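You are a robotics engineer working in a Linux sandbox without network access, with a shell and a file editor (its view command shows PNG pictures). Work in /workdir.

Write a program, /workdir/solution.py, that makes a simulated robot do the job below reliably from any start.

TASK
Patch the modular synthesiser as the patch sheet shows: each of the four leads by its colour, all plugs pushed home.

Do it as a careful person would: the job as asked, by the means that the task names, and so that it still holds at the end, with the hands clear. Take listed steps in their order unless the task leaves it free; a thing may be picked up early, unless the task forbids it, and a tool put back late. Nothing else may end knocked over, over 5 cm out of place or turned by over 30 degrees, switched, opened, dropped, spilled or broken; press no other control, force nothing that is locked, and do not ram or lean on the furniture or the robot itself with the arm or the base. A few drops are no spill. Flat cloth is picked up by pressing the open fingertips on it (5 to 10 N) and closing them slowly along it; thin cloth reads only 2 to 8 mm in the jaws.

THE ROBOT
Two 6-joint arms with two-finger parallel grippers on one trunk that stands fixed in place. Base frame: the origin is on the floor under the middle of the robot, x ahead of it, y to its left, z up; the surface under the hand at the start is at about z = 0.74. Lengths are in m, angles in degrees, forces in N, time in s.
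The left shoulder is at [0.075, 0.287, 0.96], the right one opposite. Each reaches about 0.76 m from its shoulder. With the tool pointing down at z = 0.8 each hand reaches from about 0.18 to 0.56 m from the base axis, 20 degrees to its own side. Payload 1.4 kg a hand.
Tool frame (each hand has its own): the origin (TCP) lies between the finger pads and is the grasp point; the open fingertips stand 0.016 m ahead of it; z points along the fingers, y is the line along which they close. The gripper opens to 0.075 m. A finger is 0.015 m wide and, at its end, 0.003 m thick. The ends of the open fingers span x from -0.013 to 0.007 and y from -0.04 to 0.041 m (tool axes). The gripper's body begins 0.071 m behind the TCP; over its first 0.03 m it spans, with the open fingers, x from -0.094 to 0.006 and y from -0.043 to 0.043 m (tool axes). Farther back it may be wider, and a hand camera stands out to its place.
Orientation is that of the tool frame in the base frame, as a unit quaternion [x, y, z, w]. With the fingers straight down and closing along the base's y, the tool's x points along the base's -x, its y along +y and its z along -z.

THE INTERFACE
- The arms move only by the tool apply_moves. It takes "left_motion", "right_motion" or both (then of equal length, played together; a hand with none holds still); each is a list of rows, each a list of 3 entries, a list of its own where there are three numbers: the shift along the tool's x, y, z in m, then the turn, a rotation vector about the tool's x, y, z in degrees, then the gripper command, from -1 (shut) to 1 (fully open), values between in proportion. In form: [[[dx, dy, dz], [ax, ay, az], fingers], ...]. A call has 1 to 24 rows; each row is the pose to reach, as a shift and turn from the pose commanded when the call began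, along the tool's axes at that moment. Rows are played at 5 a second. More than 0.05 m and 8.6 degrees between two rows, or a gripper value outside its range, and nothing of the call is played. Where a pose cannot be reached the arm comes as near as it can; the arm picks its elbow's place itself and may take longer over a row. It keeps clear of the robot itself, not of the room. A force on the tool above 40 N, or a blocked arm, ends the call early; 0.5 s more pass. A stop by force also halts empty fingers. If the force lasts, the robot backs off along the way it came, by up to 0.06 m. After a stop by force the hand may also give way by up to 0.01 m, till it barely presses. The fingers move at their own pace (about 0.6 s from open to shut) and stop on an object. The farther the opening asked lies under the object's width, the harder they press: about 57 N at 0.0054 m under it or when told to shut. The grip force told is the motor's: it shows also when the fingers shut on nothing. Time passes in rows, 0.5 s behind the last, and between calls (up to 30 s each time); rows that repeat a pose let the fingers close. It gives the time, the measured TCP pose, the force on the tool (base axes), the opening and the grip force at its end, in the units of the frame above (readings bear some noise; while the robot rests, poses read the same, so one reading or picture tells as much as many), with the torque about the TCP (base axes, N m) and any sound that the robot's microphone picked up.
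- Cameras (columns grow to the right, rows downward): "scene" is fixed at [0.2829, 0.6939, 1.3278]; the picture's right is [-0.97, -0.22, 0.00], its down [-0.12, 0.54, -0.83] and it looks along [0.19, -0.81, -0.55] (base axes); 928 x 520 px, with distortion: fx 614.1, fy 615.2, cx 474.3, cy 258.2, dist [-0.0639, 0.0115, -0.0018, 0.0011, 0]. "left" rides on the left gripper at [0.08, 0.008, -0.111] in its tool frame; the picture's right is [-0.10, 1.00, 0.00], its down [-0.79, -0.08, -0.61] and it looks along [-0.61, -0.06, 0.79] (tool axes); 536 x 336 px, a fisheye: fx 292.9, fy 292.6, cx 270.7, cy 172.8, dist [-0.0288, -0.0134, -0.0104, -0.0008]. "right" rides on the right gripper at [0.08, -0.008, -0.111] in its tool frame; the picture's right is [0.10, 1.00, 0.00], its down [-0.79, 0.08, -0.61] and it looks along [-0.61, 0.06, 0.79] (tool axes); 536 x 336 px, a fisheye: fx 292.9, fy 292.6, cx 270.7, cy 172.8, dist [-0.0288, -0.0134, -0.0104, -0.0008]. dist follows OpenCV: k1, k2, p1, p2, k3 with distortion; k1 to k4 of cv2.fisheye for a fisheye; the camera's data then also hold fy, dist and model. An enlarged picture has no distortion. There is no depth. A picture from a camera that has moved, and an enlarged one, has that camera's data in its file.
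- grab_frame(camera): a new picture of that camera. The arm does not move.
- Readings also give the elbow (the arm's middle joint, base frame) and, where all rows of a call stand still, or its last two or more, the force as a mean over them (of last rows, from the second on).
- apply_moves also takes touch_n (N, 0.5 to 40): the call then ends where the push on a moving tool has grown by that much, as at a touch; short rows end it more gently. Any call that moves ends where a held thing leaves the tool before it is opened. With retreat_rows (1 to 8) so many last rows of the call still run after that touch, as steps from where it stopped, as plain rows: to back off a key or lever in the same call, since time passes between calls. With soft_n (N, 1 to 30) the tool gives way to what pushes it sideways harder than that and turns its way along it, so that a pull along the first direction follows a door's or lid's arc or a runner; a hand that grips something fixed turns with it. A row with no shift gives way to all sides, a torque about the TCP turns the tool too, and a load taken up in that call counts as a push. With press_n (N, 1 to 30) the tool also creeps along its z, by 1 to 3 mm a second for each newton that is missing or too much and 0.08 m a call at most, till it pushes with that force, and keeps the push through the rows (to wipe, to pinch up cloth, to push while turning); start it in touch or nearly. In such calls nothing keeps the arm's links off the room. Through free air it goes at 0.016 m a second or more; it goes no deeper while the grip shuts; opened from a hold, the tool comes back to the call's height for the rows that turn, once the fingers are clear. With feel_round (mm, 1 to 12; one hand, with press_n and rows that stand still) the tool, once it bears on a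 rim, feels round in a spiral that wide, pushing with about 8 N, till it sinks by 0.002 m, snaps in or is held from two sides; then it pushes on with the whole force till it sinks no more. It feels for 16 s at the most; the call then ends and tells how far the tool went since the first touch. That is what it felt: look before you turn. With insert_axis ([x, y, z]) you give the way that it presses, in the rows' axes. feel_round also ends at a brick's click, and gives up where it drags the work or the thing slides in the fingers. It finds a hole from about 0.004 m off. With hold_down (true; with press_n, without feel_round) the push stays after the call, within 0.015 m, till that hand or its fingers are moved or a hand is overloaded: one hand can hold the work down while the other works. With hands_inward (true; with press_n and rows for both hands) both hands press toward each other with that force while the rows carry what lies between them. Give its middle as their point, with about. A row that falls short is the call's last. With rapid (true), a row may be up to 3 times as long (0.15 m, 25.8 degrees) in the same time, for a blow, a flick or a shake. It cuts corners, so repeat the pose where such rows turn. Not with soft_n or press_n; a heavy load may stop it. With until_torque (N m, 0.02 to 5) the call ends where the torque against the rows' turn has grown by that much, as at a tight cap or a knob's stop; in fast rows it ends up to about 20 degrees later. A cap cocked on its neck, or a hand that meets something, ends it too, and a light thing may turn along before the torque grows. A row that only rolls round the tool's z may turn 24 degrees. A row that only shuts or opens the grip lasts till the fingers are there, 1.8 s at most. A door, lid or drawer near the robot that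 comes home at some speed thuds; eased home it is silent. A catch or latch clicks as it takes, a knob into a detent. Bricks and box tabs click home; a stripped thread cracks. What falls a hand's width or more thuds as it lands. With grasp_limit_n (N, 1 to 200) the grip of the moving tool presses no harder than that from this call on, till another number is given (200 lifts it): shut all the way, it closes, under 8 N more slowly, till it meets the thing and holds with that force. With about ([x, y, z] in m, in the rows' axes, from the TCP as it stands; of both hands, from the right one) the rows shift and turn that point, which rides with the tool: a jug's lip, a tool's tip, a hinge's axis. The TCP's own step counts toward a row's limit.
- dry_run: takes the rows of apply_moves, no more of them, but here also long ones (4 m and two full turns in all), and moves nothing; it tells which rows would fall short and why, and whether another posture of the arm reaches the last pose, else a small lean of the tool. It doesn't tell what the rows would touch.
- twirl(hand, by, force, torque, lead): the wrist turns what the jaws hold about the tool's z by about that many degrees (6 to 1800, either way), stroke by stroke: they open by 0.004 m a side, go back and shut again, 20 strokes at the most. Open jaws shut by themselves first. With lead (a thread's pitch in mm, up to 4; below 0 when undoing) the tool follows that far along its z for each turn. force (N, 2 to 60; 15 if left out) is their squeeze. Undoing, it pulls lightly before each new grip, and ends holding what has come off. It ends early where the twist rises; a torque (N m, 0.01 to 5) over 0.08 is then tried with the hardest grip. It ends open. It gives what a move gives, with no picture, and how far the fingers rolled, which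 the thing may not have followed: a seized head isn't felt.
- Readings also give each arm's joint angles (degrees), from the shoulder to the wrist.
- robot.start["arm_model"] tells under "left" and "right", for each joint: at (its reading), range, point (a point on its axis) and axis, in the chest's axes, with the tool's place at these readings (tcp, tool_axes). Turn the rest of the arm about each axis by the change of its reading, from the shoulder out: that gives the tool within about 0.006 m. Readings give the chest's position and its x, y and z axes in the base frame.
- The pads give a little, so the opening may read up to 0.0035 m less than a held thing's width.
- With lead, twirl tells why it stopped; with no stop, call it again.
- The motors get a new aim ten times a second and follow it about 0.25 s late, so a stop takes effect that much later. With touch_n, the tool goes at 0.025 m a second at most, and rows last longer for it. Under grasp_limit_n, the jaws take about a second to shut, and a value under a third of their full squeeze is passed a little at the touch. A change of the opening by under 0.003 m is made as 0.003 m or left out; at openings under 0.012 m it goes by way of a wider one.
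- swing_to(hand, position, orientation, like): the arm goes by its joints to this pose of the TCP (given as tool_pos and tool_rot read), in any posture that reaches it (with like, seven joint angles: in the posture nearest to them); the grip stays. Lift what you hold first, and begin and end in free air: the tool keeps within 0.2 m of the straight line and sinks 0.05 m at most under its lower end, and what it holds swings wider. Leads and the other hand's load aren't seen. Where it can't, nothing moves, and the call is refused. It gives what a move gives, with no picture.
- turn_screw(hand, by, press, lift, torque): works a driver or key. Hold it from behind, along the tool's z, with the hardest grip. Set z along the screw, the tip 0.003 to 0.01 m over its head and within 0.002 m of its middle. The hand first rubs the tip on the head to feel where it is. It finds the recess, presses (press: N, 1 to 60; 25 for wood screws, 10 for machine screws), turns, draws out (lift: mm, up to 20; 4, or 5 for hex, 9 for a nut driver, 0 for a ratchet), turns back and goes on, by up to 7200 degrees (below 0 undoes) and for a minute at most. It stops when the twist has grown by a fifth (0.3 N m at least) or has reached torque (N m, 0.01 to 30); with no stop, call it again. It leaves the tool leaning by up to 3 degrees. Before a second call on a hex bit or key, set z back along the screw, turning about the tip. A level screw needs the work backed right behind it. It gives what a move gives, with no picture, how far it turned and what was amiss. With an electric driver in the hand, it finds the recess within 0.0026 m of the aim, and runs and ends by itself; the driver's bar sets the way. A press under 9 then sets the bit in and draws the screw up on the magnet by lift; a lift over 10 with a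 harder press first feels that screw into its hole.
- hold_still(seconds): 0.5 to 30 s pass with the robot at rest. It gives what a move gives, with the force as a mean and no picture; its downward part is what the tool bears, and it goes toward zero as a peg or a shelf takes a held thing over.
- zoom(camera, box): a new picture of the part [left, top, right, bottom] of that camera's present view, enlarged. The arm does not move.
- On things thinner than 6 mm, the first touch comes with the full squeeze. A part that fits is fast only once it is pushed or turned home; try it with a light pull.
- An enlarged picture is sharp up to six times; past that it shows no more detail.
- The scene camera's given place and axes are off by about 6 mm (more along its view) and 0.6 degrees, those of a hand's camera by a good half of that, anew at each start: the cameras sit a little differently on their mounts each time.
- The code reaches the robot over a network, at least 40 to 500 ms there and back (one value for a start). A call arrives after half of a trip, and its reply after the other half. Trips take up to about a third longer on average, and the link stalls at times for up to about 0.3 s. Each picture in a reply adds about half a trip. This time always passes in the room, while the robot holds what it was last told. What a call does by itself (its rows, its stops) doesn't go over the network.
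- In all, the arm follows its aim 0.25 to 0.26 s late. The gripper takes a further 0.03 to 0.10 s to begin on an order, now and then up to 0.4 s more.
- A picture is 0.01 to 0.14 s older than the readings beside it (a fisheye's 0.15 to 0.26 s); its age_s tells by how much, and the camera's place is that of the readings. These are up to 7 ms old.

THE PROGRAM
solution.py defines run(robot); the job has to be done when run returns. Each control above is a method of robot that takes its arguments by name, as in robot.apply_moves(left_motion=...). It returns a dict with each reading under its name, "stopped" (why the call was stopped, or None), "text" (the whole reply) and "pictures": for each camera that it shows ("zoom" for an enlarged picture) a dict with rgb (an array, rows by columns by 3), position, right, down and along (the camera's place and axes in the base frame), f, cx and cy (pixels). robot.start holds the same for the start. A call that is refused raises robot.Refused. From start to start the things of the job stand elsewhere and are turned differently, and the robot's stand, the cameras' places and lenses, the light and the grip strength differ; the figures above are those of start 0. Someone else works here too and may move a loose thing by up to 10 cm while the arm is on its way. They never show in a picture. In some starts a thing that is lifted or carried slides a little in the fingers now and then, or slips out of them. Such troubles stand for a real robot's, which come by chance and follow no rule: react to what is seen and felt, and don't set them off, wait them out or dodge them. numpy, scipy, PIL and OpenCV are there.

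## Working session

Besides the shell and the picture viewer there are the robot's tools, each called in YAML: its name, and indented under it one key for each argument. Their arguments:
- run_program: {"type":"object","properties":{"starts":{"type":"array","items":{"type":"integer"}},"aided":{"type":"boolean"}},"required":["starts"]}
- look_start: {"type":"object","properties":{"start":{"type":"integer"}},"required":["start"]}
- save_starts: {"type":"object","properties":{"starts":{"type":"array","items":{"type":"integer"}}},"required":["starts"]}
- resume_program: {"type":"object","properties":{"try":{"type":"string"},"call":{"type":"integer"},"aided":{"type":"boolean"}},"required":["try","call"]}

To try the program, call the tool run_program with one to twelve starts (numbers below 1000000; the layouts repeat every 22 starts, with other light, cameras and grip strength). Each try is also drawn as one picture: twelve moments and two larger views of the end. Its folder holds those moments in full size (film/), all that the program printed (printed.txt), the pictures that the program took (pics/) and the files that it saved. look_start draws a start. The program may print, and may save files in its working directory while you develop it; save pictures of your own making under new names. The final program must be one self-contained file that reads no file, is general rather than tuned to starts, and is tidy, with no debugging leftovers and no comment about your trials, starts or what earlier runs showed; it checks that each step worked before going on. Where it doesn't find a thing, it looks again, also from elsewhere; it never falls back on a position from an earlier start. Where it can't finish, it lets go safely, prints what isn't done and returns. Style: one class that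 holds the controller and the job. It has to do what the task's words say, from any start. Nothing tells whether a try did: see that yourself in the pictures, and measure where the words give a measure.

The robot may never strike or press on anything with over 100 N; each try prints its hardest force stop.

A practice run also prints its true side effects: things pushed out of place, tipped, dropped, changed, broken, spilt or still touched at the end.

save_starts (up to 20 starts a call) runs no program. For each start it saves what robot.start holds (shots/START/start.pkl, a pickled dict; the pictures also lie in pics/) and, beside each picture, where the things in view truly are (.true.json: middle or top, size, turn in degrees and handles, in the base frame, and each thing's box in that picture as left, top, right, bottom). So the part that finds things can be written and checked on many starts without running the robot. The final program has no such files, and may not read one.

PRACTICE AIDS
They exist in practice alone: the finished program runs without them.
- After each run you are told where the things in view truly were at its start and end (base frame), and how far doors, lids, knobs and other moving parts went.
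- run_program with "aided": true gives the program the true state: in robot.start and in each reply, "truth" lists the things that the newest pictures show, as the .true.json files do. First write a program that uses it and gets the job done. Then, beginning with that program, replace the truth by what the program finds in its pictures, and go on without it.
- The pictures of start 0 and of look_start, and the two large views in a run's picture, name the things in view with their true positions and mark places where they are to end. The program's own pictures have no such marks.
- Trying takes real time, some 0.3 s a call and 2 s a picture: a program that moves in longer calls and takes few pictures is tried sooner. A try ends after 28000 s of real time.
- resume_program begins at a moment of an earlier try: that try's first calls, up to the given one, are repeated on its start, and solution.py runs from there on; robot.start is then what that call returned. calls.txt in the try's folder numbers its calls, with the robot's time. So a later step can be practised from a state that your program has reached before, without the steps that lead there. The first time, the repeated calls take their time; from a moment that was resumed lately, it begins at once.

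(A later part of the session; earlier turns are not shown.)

```bash
cd /workdir && cat src/a_geom.py src/c_plugs.py
```

```text
# ---------------------------------------------------------------- geometry

def frame(position=(0, 0, 0), rotation=np.eye(3)):
    """The 4 x 4 pose of a position and a rotation matrix."""
    pose = np.eye(4)
    pose[:3, :3], pose[:3, 3] = rotation, position
    return pose


def turn(vector):
    """The rotation matrix of a rotation vector in radians."""
    return cv2.Rodrigues(np.array(vector, float))[0]


def turn_vector(rotation):
    return Rotation.from_matrix(rotation).as_rotvec()


def flat_frame(position, heading):
    """A level frame whose x axis has this heading in degrees."""
    return frame(position, turn([0, 0, np.radians(heading)]))


def heading_of(pose):
    return np.degrees(np.arctan2(pose[1, 0], pose[0, 0]))


def shifted(pose, shift):
    return frame(pose[:3, 3] + shift, pose[:3, :3])


def nudged(pose, step, centre):
    """The pose shifted by step[:3] and turned by step[3:] about a centre, in its parent's axes."""
    rotation = turn(step[3:])
    return frame(centre + rotation @ (pose[:3, 3] - centre) + step[:3], rotation @ pose[:3, :3])


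def offset(pose, other, centre):
    """The step that nudges the other pose onto this one."""
    change = pose @ inv(other)
    return np.r_[placed(change, centre) - centre, turn_vector(change[:3, :3])]


def placed(pose, points):
    return np.asarray(points) @ pose[:3, :3].T + pose[:3, 3]


def unit(vectors):
    return vectors / (norm(vectors, axis=-1, keepdims=True) + 1e-12)


def grid(*axes):
    return np.stack(np.meshgrid(*axes, indexing="ij"), -1).reshape(-1, len(axes))




def levelled(panel):
    """A measured pose of the panel, set level at its known height."""
    return flat_frame([*panel[:2, 3], PANEL_Z], heading_of(panel))


# ---------------------------------------------------------------- the fingers

def finger_edges(width):
    """Points on the outline of the two fingertips as their camera sees them, the directions out of it and across both."""
    outer = [[0.005, 0.00333 + 0.178 * (FINGERTIP - z), z, 0, 1, 0.178, 1, 0, 0] for z in np.linspace(0.001, 0.015, 20)]
    inner = [[x, 0, FINGERTIP, 0, -1, 0, 0, 0, 1] for x in np.linspace(-0.005, 0.004, 16)]
    end = [[0.006, y, FINGERTIP + 0.0003, 0, 0, 1, 1, 0, 0] for y in np.linspace(0.0012, 0.002, 4)]
    one = np.array(outer + inner + end) + np.eye(9)[1] * width / 2
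    return np.split(np.vstack([one, one * np.tile([1, -1, 1], 3)]), 3, axis=1)


def fit_fingers(view, width):
    """The tool's pose in its camera's frame, from the open fingertips; None if they don't stand out."""
    points, outward, across = finger_edges(width)
    grey = cv2.GaussianBlur(view.rgb.mean(2), (0, 0), 1.5)
    shifts = grid(*[np.arange(-0.012, 0.0121, 0.0005)] * 2, [-0.006, -0.003, 0, 0.003, 0.006])
    inside, outside = (sample(grey, project(view, placed(view.tool, points + gap * outward) + shifts[:, None]))[0][..., 0]
                       for gap in (-0.0007, 0.0007))
    best = shifts[np.argmax(np.clip((outside - inside) / (outside + inside + 10), -0.1, 0.15).sum(1))]

    def outline(trial):
        return placed(trial, points), (outward @ trial[:3, :3].T, across @ trial[:3, :3].T)

    def find_edges(pixels, normals, reach):
        return falling_edges(-np.log(grey + 10), pixels, normals, reach, 0.06)

    pose, seen = fit_outline(view, shifted(view.tool, best), outline, find_edges, (6, 4, 3, 2), [0.01] * 3 + [0.015] * 3)
    return pose if seen.mean() > 0.7 else None


def fit_profile(view, tool):
    """A shut hand's pose in the frame of a camera that sees it from the side, and the pixels that its fingers cover."""
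    corners = np.array([[0.0062, 1, -0.02], [0.0062, 1, FINGERTIP], [-0.0052, 1, FINGERTIP], [-0.04, 1, -0.02]])
    corners[:, 1] = 0.0065 * np.sign(inv(tool)[1, 3])
    points = np.linspace(corners[:-1], corners[1:], 22, axis=1)[:, 3:-3].reshape(-1, 3)
    outward = np.repeat(unit(np.cross([0, 1, 0], np.diff(corners, axis=0))), 16, 0)
    dark = -np.log(cv2.GaussianBlur(view.rgb.max(2), (0, 0), 1.5) + 10)
    shifts = grid(np.arange(-0.012, 0.0121, 0.0005), [0], np.arange(-0.012, 0.0121, 0.0005))
    inside, outside = (sample(dark, project(view, placed(tool, points + gap * outward + shifts[:, None])))[0][..., 0]
                       for gap in (-0.0007, 0.0007))
    guess = tool @ frame(shifts[np.argmax(np.clip(inside - outside, -0.2, 0.4).sum(1))])

    def outline(trial):
        return placed(trial, points), (outward @ trial[:3, :3].T, trial[:3, 1])

    def find_edges(pixels, normals, reach):
        return falling_edges(dark, pixels, normals, reach, 0.06)

    tool, seen = fit_outline(view, guess, outline, find_edges, (6, 4, 3), [0.005, 0.0005, 0.005, 0.001, 0.01, 0.001])
    cover = cv2.fillConvexPoly(np.zeros(dark.shape, np.uint8), project(view, placed(tool, corners)).astype(np.int32), 1)
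    return tool if seen.mean() > 0.6 else guess, cv2.dilate(cover, np.ones((9, 9))).astype(np.float32)


# ---------------------------------------------------------------- the plugs

def tint_of(rgb, colour):
    """About 1 where a picture has a lead's colour, and under a half elsewhere."""
    red, green, blue = np.moveaxis((rgb + 3) / (rgb.sum(-1, keepdims=True) + 9), -1, 0)
    if colour == "red":
        return (red - green - 0.03) / 0.34
    if colour == "yellow":
        return (np.minimum(red, green) - blue - 0.09) / 0.2
    if colour == "green":
        return (green - np.maximum(red + 0.075, blue)) / 0.19
    return (blue - green) / 0.28


def tinted_share(view, points, colour):
    """The share of some points in the camera's frame at which the picture has a lead's colour."""
    return (tint_of(sample(view.rgb, project(view, points))[0], colour) > 0.6).mean()


def falling_edges(field, pixels, normals, reach, least):
    """How far along each normal a field falls most steeply; nan where it hardly falls."""
    half = int(np.ceil(reach))
    span = np.arange(-half - 2, half + 3.0)
    lines = pixels[:, None] + span[:, None] * normals[:, None]
    profile, inside = sample(field, np.stack([lines + k * normals[:, None, ::-1] * [1, -1] for k in (-1, 0, 1)]))
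    profile = profile.mean(0)[..., 0]
    fall = profile[:, :-2] - profile[:, 2:]
    best = np.argmax(fall[:, 1:-1], 1) + 1
    before, at, after = (fall[np.arange(len(best)), best + k] for k in (-1, 0, 1))
    gaps = span[best + 1] + 0.5 * (after - before) / np.maximum(2 * at - before - after, 1e-6)
    return np.where(inside.all((0, 2)) & (at > least) & (at >= np.maximum(before, after)), gaps, np.nan)


def on_plane(view, pixels, plane):
    """Where the rays through these pixels meet a frame's x-y plane, in that frame."""
    eye = inv(plane) @ view.pose
    rays = np.c_[(pixels - view.centre) / view.f, np.ones(len(pixels))] @ eye[:3, :3].T
    return eye[:3, 3] + eye[2, 3] / np.maximum(-rays[:, 2:], 1e-3) * rays


def plug_outline(pose):
    """A plug's coloured outline as a camera at the origin sees it. The pose's x runs from the barrel's face to the cable."""
    axis, face = pose[:3, 0], pose[:3, 3]
    toward = unit((face @ axis) * axis - face)
    sideways = np.cross(axis, toward)
    along, radius, slope = np.tile(PLUG_SIDES, (2, 1)).T[..., None]
    cosine = np.clip((slope * (face @ axis + along) + radius) / -(face @ toward), -0.95, 0.95)
    radial = cosine * toward + np.sqrt(1 - cosine ** 2) * np.repeat([1, -1], len(PLUG_SIDES))[:, None] * sideways
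    normals = unit(radial + slope * axis)
    points = face + along * axis + radius * radial
    rim_along, rim_radius, rim_side, rim_way = np.vstack([PLUG_RIMS, PLUG_RIMS * [1, 1, -1, 1]]).T[..., None]
    near = np.sign(rim_way * (face @ axis + rim_along))
    rim_radial = rim_side / rim_radius * sideways + near * np.sqrt(1 - (rim_side / rim_radius) ** 2) * toward
    return (np.vstack([points, face + rim_along * axis + rim_radius * rim_radial]),
            (np.vstack([normals, rim_way * axis]), np.vstack([points, rim_radial])))


def fit_plug(view, tint, pose, spread, cover=np.zeros((1, 1))):
    """A plug's exact pose in the camera's frame from a near one, and the share of its outline that confirms it."""
    def tints(stretch, slides):
        points = grid(np.linspace(*stretch, 8), [-0.002, 0, 0.002], [0]) + np.multiply.outer(slides, [[1, 0, 0]])
        return np.clip(sample(tint, project(view, placed(pose, points)))[0], 0, 0.7).mean((1, 2))

    slides = np.linspace(-2.5, 2.5, 41) * spread[0]
    pose = pose @ frame([slides[np.argmax(tints((0.001, 0.005), slides) - tints((-0.008, -0.001), slides) - 2 * np.abs(slides))], 0, 0])
    field = tint * view.rgb.sum(2)
    level = np.median(sample(field, project(view, placed(pose, grid(np.linspace(0.003, 0.023, 9), [0], [0]))))[0])

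    def find_edges(pixels, normals, reach):
        gaps = falling_edges(field, pixels, normals, reach, 0.08 * max(level, 40))
        return np.where(sample(cover, pixels + normals * np.nan_to_num(gaps)[:, None])[0][:, 0] > 0.5, np.nan, gaps)

    reaches = np.maximum(np.array([0.003, 0.0015, 0.0008, 0.0005]) * view.f / pose[2, 3], 3)
    pose, seen = fit_outline(view, pose, plug_outline, find_edges, reaches, spread)
    pin = sample(tint, project(view, placed(pose, grid(np.linspace(-0.012, -0.005, 8), [0], [0]))))[0]
    return pose, seen.mean() * ((pin > 0.5).mean() < 0.8)


def fit_held_plug(view, colour, tool, held):
    """A plug's pose in the frame of a tool that is seen from the side; None unless it is near to the one expected."""
    tool, cover = fit_profile(view, tool)
    tint = tint_of(view.rgb, colour)
    for leans in ((0,), (-0.25, 0.25)):
        pose, share = max((fit_plug(view, tint, tool @ nudged(held, [0, 0, deeper, 0, lean, 0], middle_of(held)),
                                    [0.004, 1e-4, 0.003, 1e-4, 0.15, 1e-3], cover)
                           for lean, deeper in product(leans, (0, 0.0035, -0.0035))), key=lambda fit: fit[1])
        if share > 0.35:
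            return inv(tool) @ pose
    return None


def plugs_about(view, colour, plane, extent, headings, lifts, least):
    """The poses of the plugs of a colour that lie about in a plane and show this share of their outline.

    They are sought within an extent of the plane's origin, at these headings in it and lifted so far toward the camera.
    """
    seen_plane = inv(view.pose) @ plane
    glint = int(0.003 * view.f / (inv(seen_plane)[2, 3] + 0.04)) | 1
    tint = cv2.morphologyEx(tint_of(view.rgb, colour), cv2.MORPH_CLOSE, np.ones((glint, glint)))
    marked = np.clip(2 * tint - 0.5, 0, 1) * view.clear
    cells = on_plane(view, np.argwhere(marked > 0.5)[:, ::-1], plane)
    cells = np.unique(np.round(cells[(np.abs(cells[:, :2]) < extent).all(1)] / 0.002), axis=0) * 0.002

    def marks(points):
        return sample(marked, project(view, placed(seen_plane, points)))[0][..., 0]

    cells = cells[marks(cells[:, None] + grid(*[[-0.0025, 0, 0.0025]] * 2, [0])).mean(1) > 0.75][:2000]
    parts = [(grid(np.linspace(-0.011, 0.011, 6), [-0.0033, 0, 0.0033], [0]), 1.0),
             (grid(np.linspace(-0.010, 0.010, 4), [-0.0085, 0.0085], [0]), -0.6),
             (grid([-0.016, -0.02], [-0.003, 0, 0.003], [0]), -0.5),
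             (grid([0.016, 0.02, 0.024], [0], [0]), 0.3),
             (grid([0.017, 0.021], [-0.0055, 0.0055], [0]), -0.3)]
    scores = np.array([sum(weight * marks(cells[:, None] + placed(flat_frame(0, heading), points)).mean(1)
                           for points, weight in parts) for heading in headings])
    plugs = []
    while scores.size and scores.max() > 0.9:
        heading, cell = np.unravel_index(np.argmax(scores), scores.shape)
        scores[:, norm(cells - cells[cell], axis=1) < 0.011] = 0
        guess = seen_plane @ flat_frame(cells[cell], headings[heading]) @ frame([-BARREL_LENGTH / 2, 0, 0])
        fits = [fit_plug(view, tint, shifted(guess, lift * unit(-guess[:3, 3])), [0.003, 0.01, np.ptp(lifts) / 4, 1e-4, 0.15, 0.3])
                for lift in lifts]
        pose, share = max(fits, key=lambda fit: min(fit[1], 0.85))
        whole = sample(view.clear, project(view, placed(pose, [[-0.003, 0, 0], [0.034, 0, 0]])))[0].min() > 0.5
        pose = view.pose @ pose
        if share > least and whole and all(norm(middle_of(pose) - middle_of(other)) > 0.008 for other in plugs):
            plugs.append(pose)
    return plugs


def lying_plugs(view, colour, least):
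    table = frame([0.38, 0, TABLE_Z + BARREL_RADIUS])
    return plugs_about(view, colour, table, [0.25, 0.6], np.arange(0, 360, 10), (0, 0.006, -0.006, 0.012, 0.018), least)


def hanging_plug(view, colour, near, reach):
    """The pose of a plug that hangs within some reach of a likely pose; None if none shows there."""
    axis = near[:3, 0]
    sideways = unit(np.cross(view.pose[:3, 3] - near[:3, 3], axis))
    facing = frame(middle_of(near), np.transpose([axis, sideways, np.cross(axis, sideways)]))
    for lean, nearer in grid([0, 0.6, -0.6], reach * np.array([0, 0.3, -0.3, 0.6, -0.6])):
        plane = shifted(facing @ frame(0, turn([0, lean, 0])), nearer * unit(view.pose[:3, 3] - facing[:3, 3]))
        plugs = plugs_about(view, colour, plane, reach, np.arange(-100, 101, 10), (0, 0.012, -0.012), 0.62)
        if plugs:
            return min(plugs, key=lambda plug: norm(middle_of(plug) - middle_of(near)))
    return None


def cable_over(views, colour, plug):
    """Points on the cable over a hanging plug: those where two views show its colour and none shows another."""
    points = middle_of(plug) + grid(*[np.arange(-0.1, 0.1, 0.003)] * 2, np.arange(0.05, 0.18, 0.005))
    votes = np.zeros(len(points))
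    for view in views:
        pixels = project(view, placed(inv(view.pose), points))
        tinted = sample(cv2.dilate(tint_of(view.rgb, colour), np.ones((7, 7))), pixels)[0][:, 0] > 0.55
        votes += np.where(tinted, 1, -9) * (sample(view.clear, pixels)[0][:, 0] > 0.5)
    return points[votes >= 2]


def triangulated(sightings):
    """A plug's pose from views and the poses that they make out, each poor along its line of sight, and how far they disagree."""
    eyes = np.array([view.pose[:3, 3] for view, _ in sightings])
    ends = []
    for along in (0, BARREL_LENGTH):
        points = np.array([placed(plug, [along, 0, 0]) for _, plug in sightings])
        weights = np.array([np.eye(3) - 0.99 * np.outer(ray, ray) for ray in unit(points - eyes)])
        ends.append(np.linalg.solve(weights.sum(0), np.einsum("nij,nj->i", weights, points)))
    axis = unit(ends[1] - ends[0])
    sideways = unit(np.cross(axis, [1, 0, 0]))
    pose = frame(np.mean(ends, 0) - axis * BARREL_LENGTH / 2, np.transpose([axis, sideways, np.cross(axis, sideways)]))
    return pose, norm(np.einsum("nij,nj->ni", weights, points - ends[1]), axis=1).max()


def middle_of(plug):
    return placed(plug, [BARREL_LENGTH / 2, 0, 0])


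def clutter_map(views, colour):
    """For each cell of the table map: 0 where the views show bare table or this lead, up to 1 where something else lies."""
    cells = grid(*(np.arange(count) * MAP_CELL for count in MAP_SHAPE), [0]) + MAP_CORNER
    seen, bare, taken = np.zeros((3, len(cells)), bool)
    for view in views:
        pixels = project(view, placed(inv(view.pose), cells))
        shown = sample(view.clear, pixels)[0][:, 0] > 0.5
        rgb = sample(cv2.GaussianBlur(view.rgb, (0, 0), 2), pixels)[0]
        middle = shown & (np.abs(cells[:, :2] - [0.33, 0]) < [0.07, 0.2]).all(1)
        if middle.sum() < 100:
            continue
        ratio = np.log((rgb + 5) / (np.median(rgb[middle], 0) + 5))
        leads = {name: sample(cv2.dilate(tint_of(view.rgb, name), np.ones((7, 7))), pixels)[0][:, 0] > 0.55 for name in COLOURS}
        bare |= shown & (leads.pop(colour) | (np.ptp(ratio, axis=1) < 0.13) & (np.abs(ratio.mean(1)) < 0.6))
        taken |= shown & np.any(list(leads.values()), 0)
        seen |= shown
    other = ndimage.binary_opening((seen & ~bare).reshape(MAP_SHAPE), np.ones((3, 3)))
    return np.maximum(other | taken.reshape(MAP_SHAPE), 0.2 * ~seen.reshape(MAP_SHAPE))


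def map_cells(points):
    return tuple(np.clip(np.rint((points - MAP_CORNER)[:, :2] / MAP_CELL).astype(int), 0, np.array(MAP_SHAPE) - 1).T)


def clutter_about(clutter, plug):
    """How much lies where tilted fingers go down on a plug at this pose."""
    room = grid(np.arange(-0.028, 0.09, MAP_CELL), np.arange(-0.028, 0.03, MAP_CELL), [0])
    weights = np.where(room[:, 0] < 0.05, 1, 0.3) * np.where(np.abs(room[:, 1]) < 0.021, 1, 0.3)
    return weights @ clutter[map_cells(placed(plug, room))]


def plug_area(plug):
    """Points all over a plug and the first stretch of its cable."""
    return placed(plug, grid(np.arange(-PIN_LENGTH, 0.05, 0.001), [-0.004, 0, 0.004], [0]))


def entries_of(sightings, colour):
    """Where along the synthesiser's front a lead runs in under it, from the middle outward."""
    places = np.arange(-0.1455, 0.146, 0.001)
    line = grid([-0.07], places, [TABLE_Z + 0.002 - PANEL_Z])
    tints = [sample(tint_of(view.rgb, colour) * view.clear, project(view, placed(pose, line)))[0][:, 0] for view, pose in sightings]
    stretches, count = ndimage.label(ndimage.binary_dilation(np.max(tints, 0) > 0.5, iterations=2))
    return sorted((places[stretches == index + 1].mean() for index in range(count)), key=abs)
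```

```bash
cd /workdir && cat src/d_arms.py devlog.py ed.py sm.py tc.py rv.py t40.py
```

```text
# ---------------------------------------------------------------- the arms

def tool_pose(position, yaw, pitch, roll=0):
    """A tool pose. With no yaw and pitch the fingers point down; a pitch above 0 points them away from the robot."""
    return frame(position, Rotation.from_euler("ZYX", [yaw, -pitch, roll], degrees=True).as_matrix() * [-1, 1, -1])


def tool_angles(pose):
    return Rotation.from_matrix(pose[:3, :3] * [-1, 1, -1]).as_euler("ZYX", degrees=True) * [1, -1, 1]


def way_between(first, last, count):
    """So many evenly spaced tool poses after the first, up to the last."""
    ends = [np.r_[pose[:3, 3], tool_angles(pose)] for pose in (first, last)]
    return [tool_pose(row[:3], *row[3:]) for row in np.linspace(*ends, count + 1)[1:]]


def rows_between(first, last, pace):
    yaw, pitch, roll = np.abs(tool_angles(last) - tool_angles(first))
    return int(max(norm(last[:3, 3] - first[:3, 3]) / pace, (np.hypot(yaw, pitch) + roll) / 7)) + 1


def in_rows(starts, paths, pace):
    """The hands' paths from their starts, cut in step into rows that the robot takes."""
    ways = {hand: [starts[hand]] for hand in paths}
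    for goals in zip(*paths.values()):
        count = max(rows_between(way[-1], goal, pace) for way, goal in zip(ways.values(), goals))
        for way, goal in zip(ways.values(), goals):
            way += way_between(way[-1], goal, count)
    return {hand: way[1:] for hand, way in ways.items()}


def arm_chain(model, chest):
    """An arm's moving joints in the base frame."""
    used = norm(model["axis"], axis=1) > 0.5
    tool = frame(model["tcp"], Rotation.from_matrix(np.transpose(model["tool_axes"])).as_matrix())
    return SimpleNamespace(used=used, at=np.radians(model["at"])[used], limits=np.radians(model["range"])[used].T, tool=chest @ tool,
                           points=placed(chest, model["point"])[used], axes=unit(np.array(model["axis"])[used]) @ chest[:3, :3].T)


def forward(arm, angles):
    """The tool's pose at these joint angles, and how it moves with each of them."""
    pose, points, axes = np.eye(4), [], []
    for point, axis, angle in zip(arm.points, arm.axes, angles - arm.at):
        points.append(placed(pose, point))
        axes.append(pose[:3, :3] @ axis)
        rotation = turn(axis * angle)
        pose = pose @ frame(point - rotation @ point, rotation)
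    pose = pose @ arm.tool
    return pose, np.hstack([np.cross(axes, pose[:3, 3] - points), axes]).T


def solve(arm, goal):
    """The joint angles that put the tool at a pose, whatever their limits."""
    angles = arm.at
    for _ in range(25):
        pose, slopes = forward(arm, angles)
        miss = offset(goal, pose, pose[:3, 3])
        if norm(miss) < 1e-5:
            break
        step = slopes.T @ np.linalg.solve(slopes @ slopes.T + 1e-5 * np.eye(6), miss)
        angles = angles + step * min(1, 0.5 / np.abs(step).max())
    return angles


def joint_change(arm, angles, change):
    """How the tool is carried when the joints turn on from these angles."""
    return forward(arm, angles + change)[0] @ inv(forward(arm, angles)[0])


def within_limits(arm, angles):
    return (angles > arm.limits[0] + 0.03).all() and (angles < arm.limits[1] - 0.03).all()


def eased(arm, pose):
    """The pose, with the fingers pitched away from the robot as far as the wrist's stop demands."""
    yaw, pitch, roll = tool_angles(pose)
    for tilt in range(0, 30, 2):
        trial = tool_pose(pose[:3, 3], yaw, pitch + tilt, roll)
        if solve(arm, trial)[3] < arm.limits[1, 3] - 0.03:
            break
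    return trial


def hand_points(arm, angles):
    """Points that outline a hand: fingers, body, camera, and the wrist with its motor."""
    pose, slopes = forward(arm, angles)
    fingers = np.linspace(grid([-0.007, 0.006], [-0.02, 0.02], [FINGERTIP]), grid([-0.094, 0.006], [-0.04, 0.04], [-0.07]), 7)
    hand = np.vstack([fingers.reshape(-1, 3), grid([-0.094, -0.044, 0.006], [-0.055, 0, 0.055], [-0.075, -0.11]),
                      grid([0.066, 0.094], [-0.022, 0.022], [-0.1, -0.13]), grid([-0.075, -0.013], [-0.02, 0.02], [-0.16, -0.2])])
    across, along = slopes[3:, 3:5].T
    motor = [0.031 * (np.cos(angle) * across + np.sin(angle) * np.cross(along, across)) - distance * along
             for angle, distance in grid(np.radians(np.arange(0, 360, 30)), [0.05, 0.072, 0.093])]
    return np.vstack([placed(pose, hand), placed(pose, [-0.044, 0, -0.166]) + motor])


def gap_between(points, others):
    """How far apart two sets of points are at least, where a plane parts them; 0 where none does."""
    ways = unit(grid(*[[-1, -0.4, 0, 0.4, 1]] * 3))
    return ((points @ ways.T).min(0) - (others @ ways.T).max(0)).max()


def pinch_pose(plug, yaw, pitch, along):
    """The tool pose whose fingertips rest on the table either side of a lying plug, so far along its barrel."""
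    place = placed(plug, [along, 0, 0])
    place[2] = ground_of(plug) + 0.0063 * abs(np.sin(np.radians(pitch)))
    return tool_pose(place, (yaw + 180) % 360 - 180, pitch) @ frame([0, 0, -FINGERTIP])


def ground_of(plug):
    """The height of the lowest point of a lying plug's barrel."""
    return placed(plug, [[0, 0, 0], [BARREL_LENGTH, 0, 0]])[:, 2].min() - BARREL_RADIUS


def fingertip_height(tool):
    return placed(tool, [[0.006, 0, FINGERTIP], [-0.0065, 0, FINGERTIP]])[:, 2].min()


def centred(plug):
    """The pose in the tool's frame that a plug takes when the fingers shut on it."""
    axis, side = unit(plug[:3, 0] * [1, 0, 1]), np.array([0, 1, 0])
    return frame(middle_of(plug) * [1, 0, 1] - axis * BARREL_LENGTH / 2, np.transpose([axis, side, np.cross(axis, side)]))


def catching_pose(plug, yaw, lean):
    """The tool pose that comes at a hanging plug with this heading and holds it for plugging, at this lean to the fingers' ends."""
    axis = plug[:3, 0]
    ahead = unit(np.cross(flat_frame(0, yaw)[:3, 1], axis))
    place = placed(plug, [GRIP_PLACE, 0, 0]) + GRIP_DEPTH * ahead
    level = frame(place, np.transpose([ahead, np.cross(axis, ahead), axis]))
    return level @ tool_pose(0, 0, 90 - lean) @ frame([0, 0, -FINGERTIP])


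def backed(tool, distance):
    """A tool pose, drawn back along its camera's line of sight to the fingertips."""
    return tool @ frame(distance * np.array([0.53, 0, -0.85]))


def clearance(tool, points):
    """How far the nearest of some points stays from the sloping backs of the fingers, up to 0.02 m."""
    x, y, z = placed(inv(tool), points).T
    return np.min(np.maximum(0.7 * (z - FINGERTIP - x - 0.0052), np.abs(y) - 0.055), initial=0.02)


def sits_right(held):
    """Whether a plug at this pose in the tool's frame can be plugged in."""
    along, _, depth = placed(inv(held), [0, 0, FINGERTIP])
    lean = np.degrees(np.arctan2(-held[2, 0], -held[0, 0]))
    return abs(along - GRIP_PLACE) < 0.0055 and abs(depth + GRIP_DEPTH) < 0.0045 and -12 < lean - GRIP_LEAN < 20


def far_end(plug):
    """Where about the other plug hangs when a lead is held by this one."""
    way = plug[:3, 0]
    return frame(middle_of(plug) + 0.07 * unit(way * [1, 1, 0]) - [0, 0, 0.268 - 0.055 * way[2]], turn([0, -np.pi / 2, 0]))


def raised(pose, height):
    return shifted(pose, [0, 0, height])


# ================================================================ development logging (not in the final file)
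import time as _time, pickle as _pickle, functools as _ft, traceback as _tb
np.set_printoptions(suppress=True, linewidth=220, precision=1)
_LOG = open("trace.txt", "w"); _VIEWS = []; _S = SimpleNamespace(n=0, depth=0, truth={}, t0=_time.time())
def _p(*a):
    print("%3d" % _S.n, " " * _S.depth, *a, file=_LOG, flush=True)
def _fmt(v):
    if isinstance(v, np.ndarray) and v.shape == (4, 4): return "<%s h%.0f>" % (v[:3, 3] * 1e3, heading_of(v))
    if isinstance(v, np.ndarray): return str(v * 1e3) if v.size < 7 else "arr"
    if isinstance(v, (list, tuple)): return "[" + ",".join(_fmt(k) for k in v[:4]) + "]"
    if isinstance(v, float): return "%.4f" % v
    if isinstance(v, (str, bool, int, np.bool_)) or v is None: return str(v)
    return getattr(v, "__name__", "_")
class _Robot:
    def __init__(s, r): s.r = r; s.start = r.start; s.Refused = r.Refused
    def __getattr__(s, name):
        def call(**kw):
            if hasattr(_S, "job"): _STATES[_S.n] = _pickle.dumps({k: v for k, v in vars(_S.job).items() if k not in ("robot", "reading")})
            assert _S.n < 1500
            _S.n += 1; t = _time.time(); m = getattr(s.r, name)(**kw)
            if m.get("truth") is not None: _S.truth = m["truth"]
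            if name == "dry_run" and "short" in m["text"]: _p("dry", m["text"][:200])
            if name == "apply_moves":
                hs = [h for h in SIDES if h + "_motion" in kw]
                extra = [l for l in m["text"].split("\n") if not l.startswith(("time", "left_", "right_", "chest", "left joints", "right joints"))]
                _p("mv", "t%.0f r%.1f" % (m["time"], _time.time() - t), len(kw[hs[0] + "_motion"]), *["%s %s %s F%s w%.1f g%.0f" % (h[0], np.array(m[h + "_tool_pos"]) * 1e3,
                   tool_angles(frame(0, Rotation.from_quat(m[h + "_tool_rot"]).as_matrix())), np.array(m[h + "_force"]), m[h + "_width"] * 1e3, m[h + "_finger_force"]) for h in hs], m["stopped"] or "", extra or "")
            return m
        return call
def _wrap(name, after=None):
    f = getattr(Patcher, name)
    @_ft.wraps(f)
    def g(self, *a, **k):
        if after is None: _p(">", name, *map(_fmt, a))
        _S.depth += 1
        try: r = f(self, *a, **k)
        except Exception as e:
            _S.depth -= 1; _p("!", name, repr(e)); raise
        _S.depth -= 1
        if after: after(self, r, *a)
        elif r is not None: _p("<", name, _fmt(r))
        return r
    setattr(Patcher, name, g)
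def _true_plug(colour, near):
    c = [t for t in _S.truth if t["name"] == str(colour) + " patch plug"]
    return min(c, key=lambda t: norm(t["centre"] - near)) if c else None
def _look(self, v, hand, box):
    _VIEWS.append(dict(n=_S.n, hand=hand, f=v.f, centre=v.centre, pose=v.pose, tool=v.tool, width=self.reading[hand + "_width"], held=self.held.get(hand), panel=self.panel, truth=_S.truth, colour=self.colour))
def _held(self, hand):
    H = self.held[hand]
    return "grip %s axis %.1f %.1f" % (placed(inv(H), [0, 0, FINGERTIP]) * 1e3, np.degrees(np.arctan2(-H[2, 0], -H[0, 0])), np.degrees(np.arcsin(H[1, 0])))
def _inspect(self, r, hand, *a):
    _p("inspect", r, _held(self, hand))
def _sight(self, r, hand, *a):
    out = ""
    if hand in self.held:
        out = "pitch %.1f " % np.degrees(np.arcsin((inv(self.panel) @ self.pose(hand) @ self.held[hand])[0, 0])) + "tip %s" % (self.tip(hand) * 1e3)
        cen = placed(self.pose(hand) @ self.held[hand], [0.01, 0, 0]); t = _true_plug(self.colour, cen)
        if t: out += " true plug %s tilt %s" % (np.array(t["centre"]) * 1e3, t["tilt"])
    _p("sight", r is not None, _fmt(self.panel), out)
def _near(self, r, hand, *a):
    t = r is not None and _true_plug(self.colour, middle_of(r))
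    _p("plug_near", _fmt(r), "err %s %.0f tilt %.1f true %.0f" % ((placed(r, [0.01, 0, 0]) - t["centre"]) * 1e3, (heading_of(r) - t["yaw"] + 90) % 360 - 180, np.degrees(np.arcsin(r[2, 0])), 90 - t["tilt"]) if t else "")
def _explain(self, r, s):
    _p("explain", r, len(s), {h: np.degrees(e) for h, e in self.joint_error.items()}, {h: (self.mount[h][:3, 3] - self.told_mount[h][:3, 3]) * 1e3 for h in SIDES}, _fmt(self.panel))
_LAG = []
def _lag(self, r, commands, *a):
    for h in commands:
        _LAG.append(dict(n=_S.n, hand=h, cmd=solve(self.arms[h], self.command[h]), read=solve(self.arms[h], self.read_pose(h)), angles=self.angles(h), force=self.reading[h + "_force"],
                         stopped=self.reading["stopped"], path=[solve(self.arms[h], c) for c in commands[h]], held=h in self.held, tip=self.tip(h) if h in self.held else None))
    for h in commands:
        if h in self.held and -0.025 < self.tip(h)[2] < -0.002 and self.tip(h)[0] > -0.065:
            t = _true_plug(self.colour, self.pose(h)[:3, 3]); _p("   tip", self.tip(h) * 1e3, t and (np.array(t["centre"]) * 1e3, t["tilt"]))
_wrap("play", _lag)
def _lean(self, r, hand):
    t = _true_plug(self.colour, self.pose(hand)[:3, 3])
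    _p("lean", r, _held(self, hand), "tilt %.1f" % np.degrees(np.arccos((self.pose(hand) @ self.held[hand])[2, 0])), t and t["tilt"])
_wrap("measure_lean", _lean)
def _hang(self, r, hand, *a):
    t = r[1] is not None and _true_plug(self.colour, middle_of(r[1]))
    _p("hanging", _fmt(r[1]), "lean %s" % np.degrees(r[1][:2, 0]) if r[1] is not None else "", "err %s true tilt %d" % ((placed(r[1], [0.01, 0, 0]) - t["centre"]) * 1e3, t["tilt"]) if t else "")
_wrap("sight_hanging", _hang)
_wrap("look", _look); _wrap("inspect", _inspect); _wrap("sight_panel", _sight); _wrap("follow_panel", _sight); _wrap("plug_near", _near); _wrap("explain", _explain)
for _n in [n for n in vars(Patcher) if not n.startswith("_") and n not in ("sight_hanging way_in withdraw hanging_poses side_by_side shut_on_table send home_spot loose_ends report measure_lean choose_plug look inspect follow_panel sight_panel plug_near explain read_pose angles correction pose as_command reaches play move adjust grip station park first_grasp free_hands track_panel plugging_grasp carrying_grasp upright tip run touch_down way_beside free_spots rows allows waiting bear pressing leaning".split())]: _wrap(_n)
_STATES = {}
_init = Patcher.__init__
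def _init2(self, robot):
    _S.job = self; _init(self, robot)
Patcher.__init__ = _init2
def restore(robot, name, n):
    """the job as it stood after call n of a run"""
    job = Patcher.__new__(Patcher); vars(job).update(_pickle.loads(_pickle.load(open("/workdir/runs/%s/states.pkl" % name, "rb"))[n]))
    vars(job).setdefault("proud", set()); vars(job).setdefault("colour", None)
    job.robot = robot; _S.n = n; _S.job = job; job.reading = robot.hold_still(seconds=0.5); return job
_run = run
def run(robot):
    try: globals().get("experiment", _run)(_Robot(robot))
    except Exception as e: _p(_tb.format_exc()[-600:] if not isinstance(e, RuntimeError) else ""); print("FAILED", repr(e))
    finally:
        _pickle.dump(_VIEWS, open("views.pkl", "wb")); _pickle.dump(_LAG, open("lag.pkl", "wb")); _pickle.dump(_STATES, open("states.pkl", "wb")); print("calls", _S.n, "real %.0f" % (_time.time() - _S.t0))
import glob
def sub(old,new,count=1):
    hits=[f for f in glob.glob('/workdir/src/*.py')+['/workdir/devlog.py'] if old in open(f).read()]
    assert len(hits)==1,(hits,old)
    s=open(hits[0]).read(); assert s.count(old)==count,(s.count(old),old)
    open(hits[0],'w').write(s.replace(old,new))
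def method(name,new):
    """replace a whole function or method"""
    import re
    for f in glob.glob('/workdir/src/*.py'):
        s=open(f).read()
        m=re.search(r'^( *)def %s\(.*?(?=^\1def |^\1# ---|^def |^class |^# ---|\Z)'%name,s,re.S|re.M)
        if m:
            gap=m.group(0)[len(m.group(0).rstrip('\n')):]
            open(f,'w').write(s[:m.start()]+(new.strip('\n')+gap if new.strip() else '')+s[m.end():]); return
    assert 0,name
# summary per run: sm.py RUNPREFIX
import sys,re,glob
for d in sorted(glob.glob(f'/workdir/runs/{sys.argv[1]}*')):
    L=open(d+'/trace.txt').read().split('\n'); print(d.split('/')[-1]); cur=''
    stage='';tilt='';holes=0;F=''
    for l in L:
        w=l.split()
        if len(w)<2: continue
        if '> patch_lead' in l: col=w[3][0].upper()
        elif '> take_lead' in l:
            if cur: print(cur)
            cur=' %s@%s '%(col,w[0])
        elif '< draw_out False' in l: cur+=' FAST ' 
        elif '> pick' in l: cur+=w[3][0]+('P' if 'plugging' in l else 'C')
        elif '< pick' in l or '< regrip' in l: cur+=' ' if 'True' in l else '! '
        elif '> pull_out' in l: cur+='PULL '
        elif '> catch ' in l: cur+='c'+w[3][0]
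        elif '< close_in' in l: cur+=' ' if 'True' in l else '!@%s '%w[0]
        elif '< locate_hanging []' in l: cur+='?@%s '%w[0]
        elif '> retake' in l: cur+='RETAKE '
        elif w[1]=='lean' and w[2]=='False': cur+=' LEAN!@%s '%w[0]
        elif '> regrip' in l: cur+='g'
        elif '> seat' in l: holes=0; n=0; cur+='| %s@%s'%(w[3][0],w[0]); tilt=''
        elif '> find_hole' in l: holes+=1
        elif 'sight' in l and 'true plug' in l and holes==1 and '< find_hole' not in cur[-1:] and not tilt: tilt=l.split('tilt')[1].strip()
        elif '> push_home' in l: cur+=' t%s h%d e%s'%(tilt,holes,w[4]); n=0
        elif ' stage ' in l: n+=1; stage='%s/%s'%(w[2],w[3])
        elif '< push_home' in l: cur+=' n%d %s %s'%(n,stage,'ok' if 'True' in l else 'NO')
        elif '> let_go' in l: cur+=' .'
        elif '< gap_under' in l: cur+=' g%.1f '%(float(w[3])*1e3) if w[3]!='None' else ' gNone '
        elif w[1]=='!': cur+=' [%s %s] '%(w[0],' '.join(w[2:])[:70]) if ' '.join(w[3:])[:40] not in cur[-90:] else ''
        elif w[1]=='mv' and ('blocked' in l or 'force on' in l.lower() or 'exceed' in l): cur+=' STOP@%s '%w[0]
        if 'thud' in l: cur+=' THUD@%s '%w[0]
    print(cur)
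# compact trace: tc.py RUN pattern|number [lines]
import sys,re,glob
d=sorted(glob.glob(f'/workdir/runs/{sys.argv[1]}*'))[-1]; L=open(d+'/trace.txt').read().split('\n')
a=sys.argv[2]; i=next(i for i,l in enumerate(L) if (l.split()[:1] and l.split()[0].isdigit() and int(l.split()[0])>=int(a) if a.isdigit() else re.search(a,l)))
out=[]
for l in L[i:]:
    l=re.sub(r' +',' ',l).replace('[ ','[').replace(' ]',']').replace('hand out of reach, approached as far as the arm can','OOR').strip()
    l=re.sub(r"'stops so far: [^']*',? ?",'',l).replace('[]','').replace('. ',' ').replace('.]',']')
    l=re.sub(r'mv t\d+ r[\d.]+ ','',l); l=re.sub(r'sight True <[^>]*>','S',l).replace('true plug ','T').replace('array','').replace(' tip in tool','')
    l=l.replace('the arm would meet the other arm','ARM').replace('hand would fall short','short')
    if ' dry ' in l: l=l[:70]
    if re.match(r'\d+ tip ',l) and out: out[-1]=re.sub(r' [lr] \[[^\]]*\]','',out[-1],count=1)+' '+l.split(' ',1)[1].replace(',',''); continue
    out.append(l[:220])
print('\n'.join(out[:int(sys.argv[3]) if len(sys.argv)>3 else 999]))
# load the views of a run, in order, with their images
exec(open('/workdir/tv.py').read())
import json
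def run_dir(run): return sorted(glob.glob(f'/workdir/runs/{run}*'))[-1]
def views(run):
    d=run_dir(run); V=pickle.load(open(d+'/views.pkl','rb'))
    fs=sorted(glob.glob(d+'/pics/*_zoom.png'),key=lambda f:int(f.split('/')[-1].split('_')[0]))
    fs=fs[len(fs)-len(V):]
    out={}
    for m,f in zip(V,fs):
        m['file']=f; out[m['n']]=SimpleNamespace(**m)
    return out
def load(v):
    v.rgb=cv2.imread(v.file)[...,::-1].astype(np.float32); v.clear=hand_mask(v,v.width); return v
def show(ims,cols=3,w=520):
    ims=[cv2.resize(np.ascontiguousarray(np.clip(i,0,255).astype(np.uint8)),(w,w*i.shape[0]//i.shape[1]),interpolation=cv2.INTER_AREA) for i in ims]
    while len(ims)%cols: ims.append(ims[0]*0)
    cv2.imwrite('/workdir/view/m.png',np.vstack([np.hstack(ims[i:i+cols]) for i in range(0,len(ims),cols)])[...,::-1])
def label(im,t):
    im=np.ascontiguousarray(np.clip(im,0,255).astype(np.uint8)); cv2.putText(im,str(t),(4,22),0,0.7,(255,0,255),2); return im
def dots(im,px,c=(0,255,255),r=1):
    for x in np.atleast_2d(px): cv2.circle(im,tuple(np.rint(np.clip(x,-9999,9999)).astype(int)),r,c,-1)
if __name__=='__main__' and sys.argv[0].endswith('rv.py'):
    V=views(sys.argv[1]); ns=[]
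    for a in sys.argv[4:]:
        lo,hi=map(int,a.split('-')) if '-' in a else (int(a),int(a)); ns+=[n for n in V if lo<=n<=hi]
    show([label(load(V[n]).rgb,f'{n} {V[n].hand}') for n in ns],int(sys.argv[2]),int(sys.argv[3])); print(ns)
exec(open('rv.py').read().split("if __name__")[0])
V=views(sys.argv[1])
for n in V:
    if any(int(a.split('-')[0])<=n<=int(a.split('-')[1]) for a in sys.argv[2:]):
        v=V[n]; print(n,v.hand[0],[(np.round(np.array(t['centre'])*1e3).astype(int).tolist(),t['tilt'],t['yaw']+90) for t in v.truth if t['name']==v.colour+' patch plug'])
```

```bash
cd /workdir && ls -lt --time-style=full-iso runs | head -40 | awk '{print $7,$9}' | cut -c1-8,19- | tr '\n' ' '; echo; python sm.py 031 | cut -c1-400
```

```text
  12:26:32 031_start129 12:25:45 031_start145 11:44:07 031_start134 11:35:06 031_start133 08:25:38 030_start134 07:35:21 029_start134 07:28:46 028_start145 07:26:45 027_start145 07:11:07 026_start145 06:58:47 026_start139 06:38:52 026_start128 06:29:37 026_start134 06:24:59 026_start133 06:09:38 026_start129 05:56:21 025_start111 05:45:43 024_start101 05:44:59 024_start112 05:44:19 024_start102 05:42:14 024_start114 05:38:22 024_start118 05:35:45 024_start108 05:25:02 024_start107 05:20:03 024_start111 05:17:59 024_start117 05:17:01 024_start106 05:11:02 023_start101 04:37:48 022_start105 04:26:10 022_start109 04:21:37 022_start117 04:16:54 022_start111 04:13:01 022_start102 04:11:00 022_start101 04:09:22 022_start106 04:07:47 022_start108 03:39:05 021_start101 03:36:26 020_start101 03:26:25 019_start102 03:25:32 019_start108 02:51:27 019_start109 
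031_start129
 R@20 0CrC ! cl cr  LEAN!@89  LEAN!@92 cl | r@120 t0 h1 e0 n6 19/2.0 ok . g0.0 | l@155 t1 h1 e0 n2 16/0 ok . g-0.1 
 B@183 0CrC ! cl cr  LEAN!@251  LEAN!@254 cl  LEAN!@282  LEAN!@285 cl  LEAN!@312  LEAN!@315 cl  [346 gauge RuntimeError('a blue plug does not sit right in the fingers')] 
 B@350 1ClC ! PULL cr cl [453 catch RuntimeError('the right hand did not get where it was sent')] 
 B@458 2CrC ! PULL cl [540 catch RuntimeError('the right hand did not get where it was sent')] 
 B@545 3CrC ! cl [636 catch RuntimeError('the right hand did not get where it was sent')] 
 B@641 4CrC ! cl [736 catch RuntimeError('the left hand did not catch the hanging plug')] 
 B@740 5CrC ! cl [809 catch RuntimeError('the right hand did not get where it was sent')] 
 Y@814 0CrC ! cl cr [879 close_in RuntimeError('the right hand did not get where it was sent')] 
 Y@883 1ClC ! cr cl  LEAN!@952  LEAN!@955 cl  LEAN!@981  LEAN!@984 cl!@1007 !@1027   LEAN!@1050  LEAN!@1053 cl!@1076   [1096 gauge RuntimeError('a yellow plug does not sit right in the fingers')] 
 Y@1099 2CrC ! PULL cl cr  LEAN!@1202  LEAN!@1205 cl  LEAN!@1232  LEAN!@1235 cl  LEAN!@1261  LEAN!@1264 cl  [1287 gauge RuntimeError('a yellow plug does not sit right in the fingers')] 
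 Y@1291 3ClC ! PULL  [1324 pull_out RuntimeError('the lead does not come out from under the synth] 
 Y@1328 4CrC ! PULL cl  [1401 regrasp RuntimeError('the right hand did not get where it was sent')] 
 Y@1404 5ClC ! PULL cr [1480 catch RuntimeError('the left hand did not get where it was sent')] 
 G@1485 0ClC [1500 play AssertionError()] 
031_start133
 R@20 0ClC ! PULL cr STOP@47  [48 catch RuntimeError('the left hand did not get where it was sent')]  THUD@51 
 R@52  [61 find_panel RuntimeError('the synthesiser is not to be seen')] 
 R@63  [72 find_panel RuntimeError('the synthesiser is not to be seen')] 
 R@74  [83 find_panel RuntimeError('the synthesiser is not to be seen')] 
 R@85  [94 find_panel RuntimeError('the synthesiser is not to be seen')] 
 R@96  [105 find_panel RuntimeError('the synthesiser is not to be seen')] 
 B@107  [116 find_panel RuntimeError('the synthesiser is not to be seen')] 
 B@118  [127 find_panel RuntimeError('the synthesiser is not to be seen')] 
 B@129  [138 find_panel RuntimeError('the synthesiser is not to be seen')] 
 B@140  [149 find_panel RuntimeError('the synthesiser is not to be seen')] 
 B@151  [160 find_panel RuntimeError('the synthesiser is not to be seen')] 
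 B@162  [171 find_panel RuntimeError('the synthesiser is not to be seen')] 
 Y@173  [182 find_panel RuntimeError('the synthesiser is not to be seen')] 
 Y@184  [193 find_panel RuntimeError('the synthesiser is not to be seen')] 
 Y@195  [204 find_panel RuntimeError('the synthesiser is not to be seen')] 
 Y@206  [215 find_panel RuntimeError('the synthesiser is not to be seen')] 
 Y@217  [226 find_panel RuntimeError('the synthesiser is not to be seen')] 
 Y@228  [237 find_panel RuntimeError('the synthesiser is not to be seen')] 
 G@239  [248 find_panel RuntimeError('the synthesiser is not to be seen')] 
 G@250  [259 find_panel RuntimeError('the synthesiser is not to be seen')] 
 G@261  [270 find_panel RuntimeError('the synthesiser is not to be seen')] 
 G@272  [281 find_panel RuntimeError('the synthesiser is not to be seen')] 
 G@283  [292 find_panel RuntimeError('the synthesiser is not to be seen')] 
 G@294  [303 find_panel RuntimeError('the synthesiser is not to be seen')] 
031_start134
 R@21 0ClC ! cr cl | r@90 t1 h1 e0 n3 19/0.0 ok . g0.1 | l@116 t0 h1 e0 n3 19/0.0 ok . g0.1 
 B@145 0ClC ! cr cl | r@212 t0 h1 e0 n2 16/0 ok . g0.1 | l@239 t1 h1 e0 n1 12/0 ok . g0.1 
 Y@264 0CrC ! cl cr | r@331 t0 h1 e3 n22 26/3.5 ok . g-0.2 | l@382 t0 h1 e0 n7 19/0.0 ok . g0.3 
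 G@415 0ClC ! cr cl | l@482 t1 h1 e0 n6 19/2.0 ok . g-0.0 | r@515 t0 h1 e0 n3 19/0.0 ok . g0.2 
031_start145
 R@20 0ClC ! cr cl | r@88 t0 h1 e0 n11 22/0.0 ok . g0.0 | l@120 t1 h1 e0 n7 19/0.0 ok . g-0.1 
 B@153 0CrC ! PULL cl cr  LEAN!@281  LEAN!@284 cr?@310  [349 catch RuntimeError('the left hand did not get where it was sent')] 
 B@354 1ClC ! cr [444 catch RuntimeError('the left hand did not get where it was sent')] 
 B@449 2ClC ! cr?@493 ?@550  [553 catch RuntimeError('the left hand did not get where it was sent')] 
 B@558 3CrC ! cl [654 catch RuntimeError('the left hand did not catch the hanging plug')] 
 B@658 4ClC ! cr [738 catch RuntimeError('the left hand did not get where it was sent')] 
 B@743 5CrC ! cl [821 catch RuntimeError('the right hand did not get where it was sent')] 
 Y@826 0CrC ! cl cr [887 close_in RuntimeError('the right hand did not get where it was sent')] 
 Y@891 1ClC ! PULL cr [931 close_in RuntimeError('the right hand did not get where it was sent')] 
 Y@935 2ClC ! PULL cr [1007 catch RuntimeError('the left hand did not get where it was sent')] 
 Y@1012 3ClC! lC ! PULL cr [1122 catch RuntimeError('the left hand did not get where it was sent')] 
 Y@1127 4ClC ! cr [1213 catch RuntimeError('the left hand did not get where it was sent')] 
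 Y@1218 5ClC ! cr cl [1408 catch RuntimeError('the left hand did not catch the hanging plug')] 
 G@1412 0ClC ! PULL cr cl [1500 play AssertionError()] 
```

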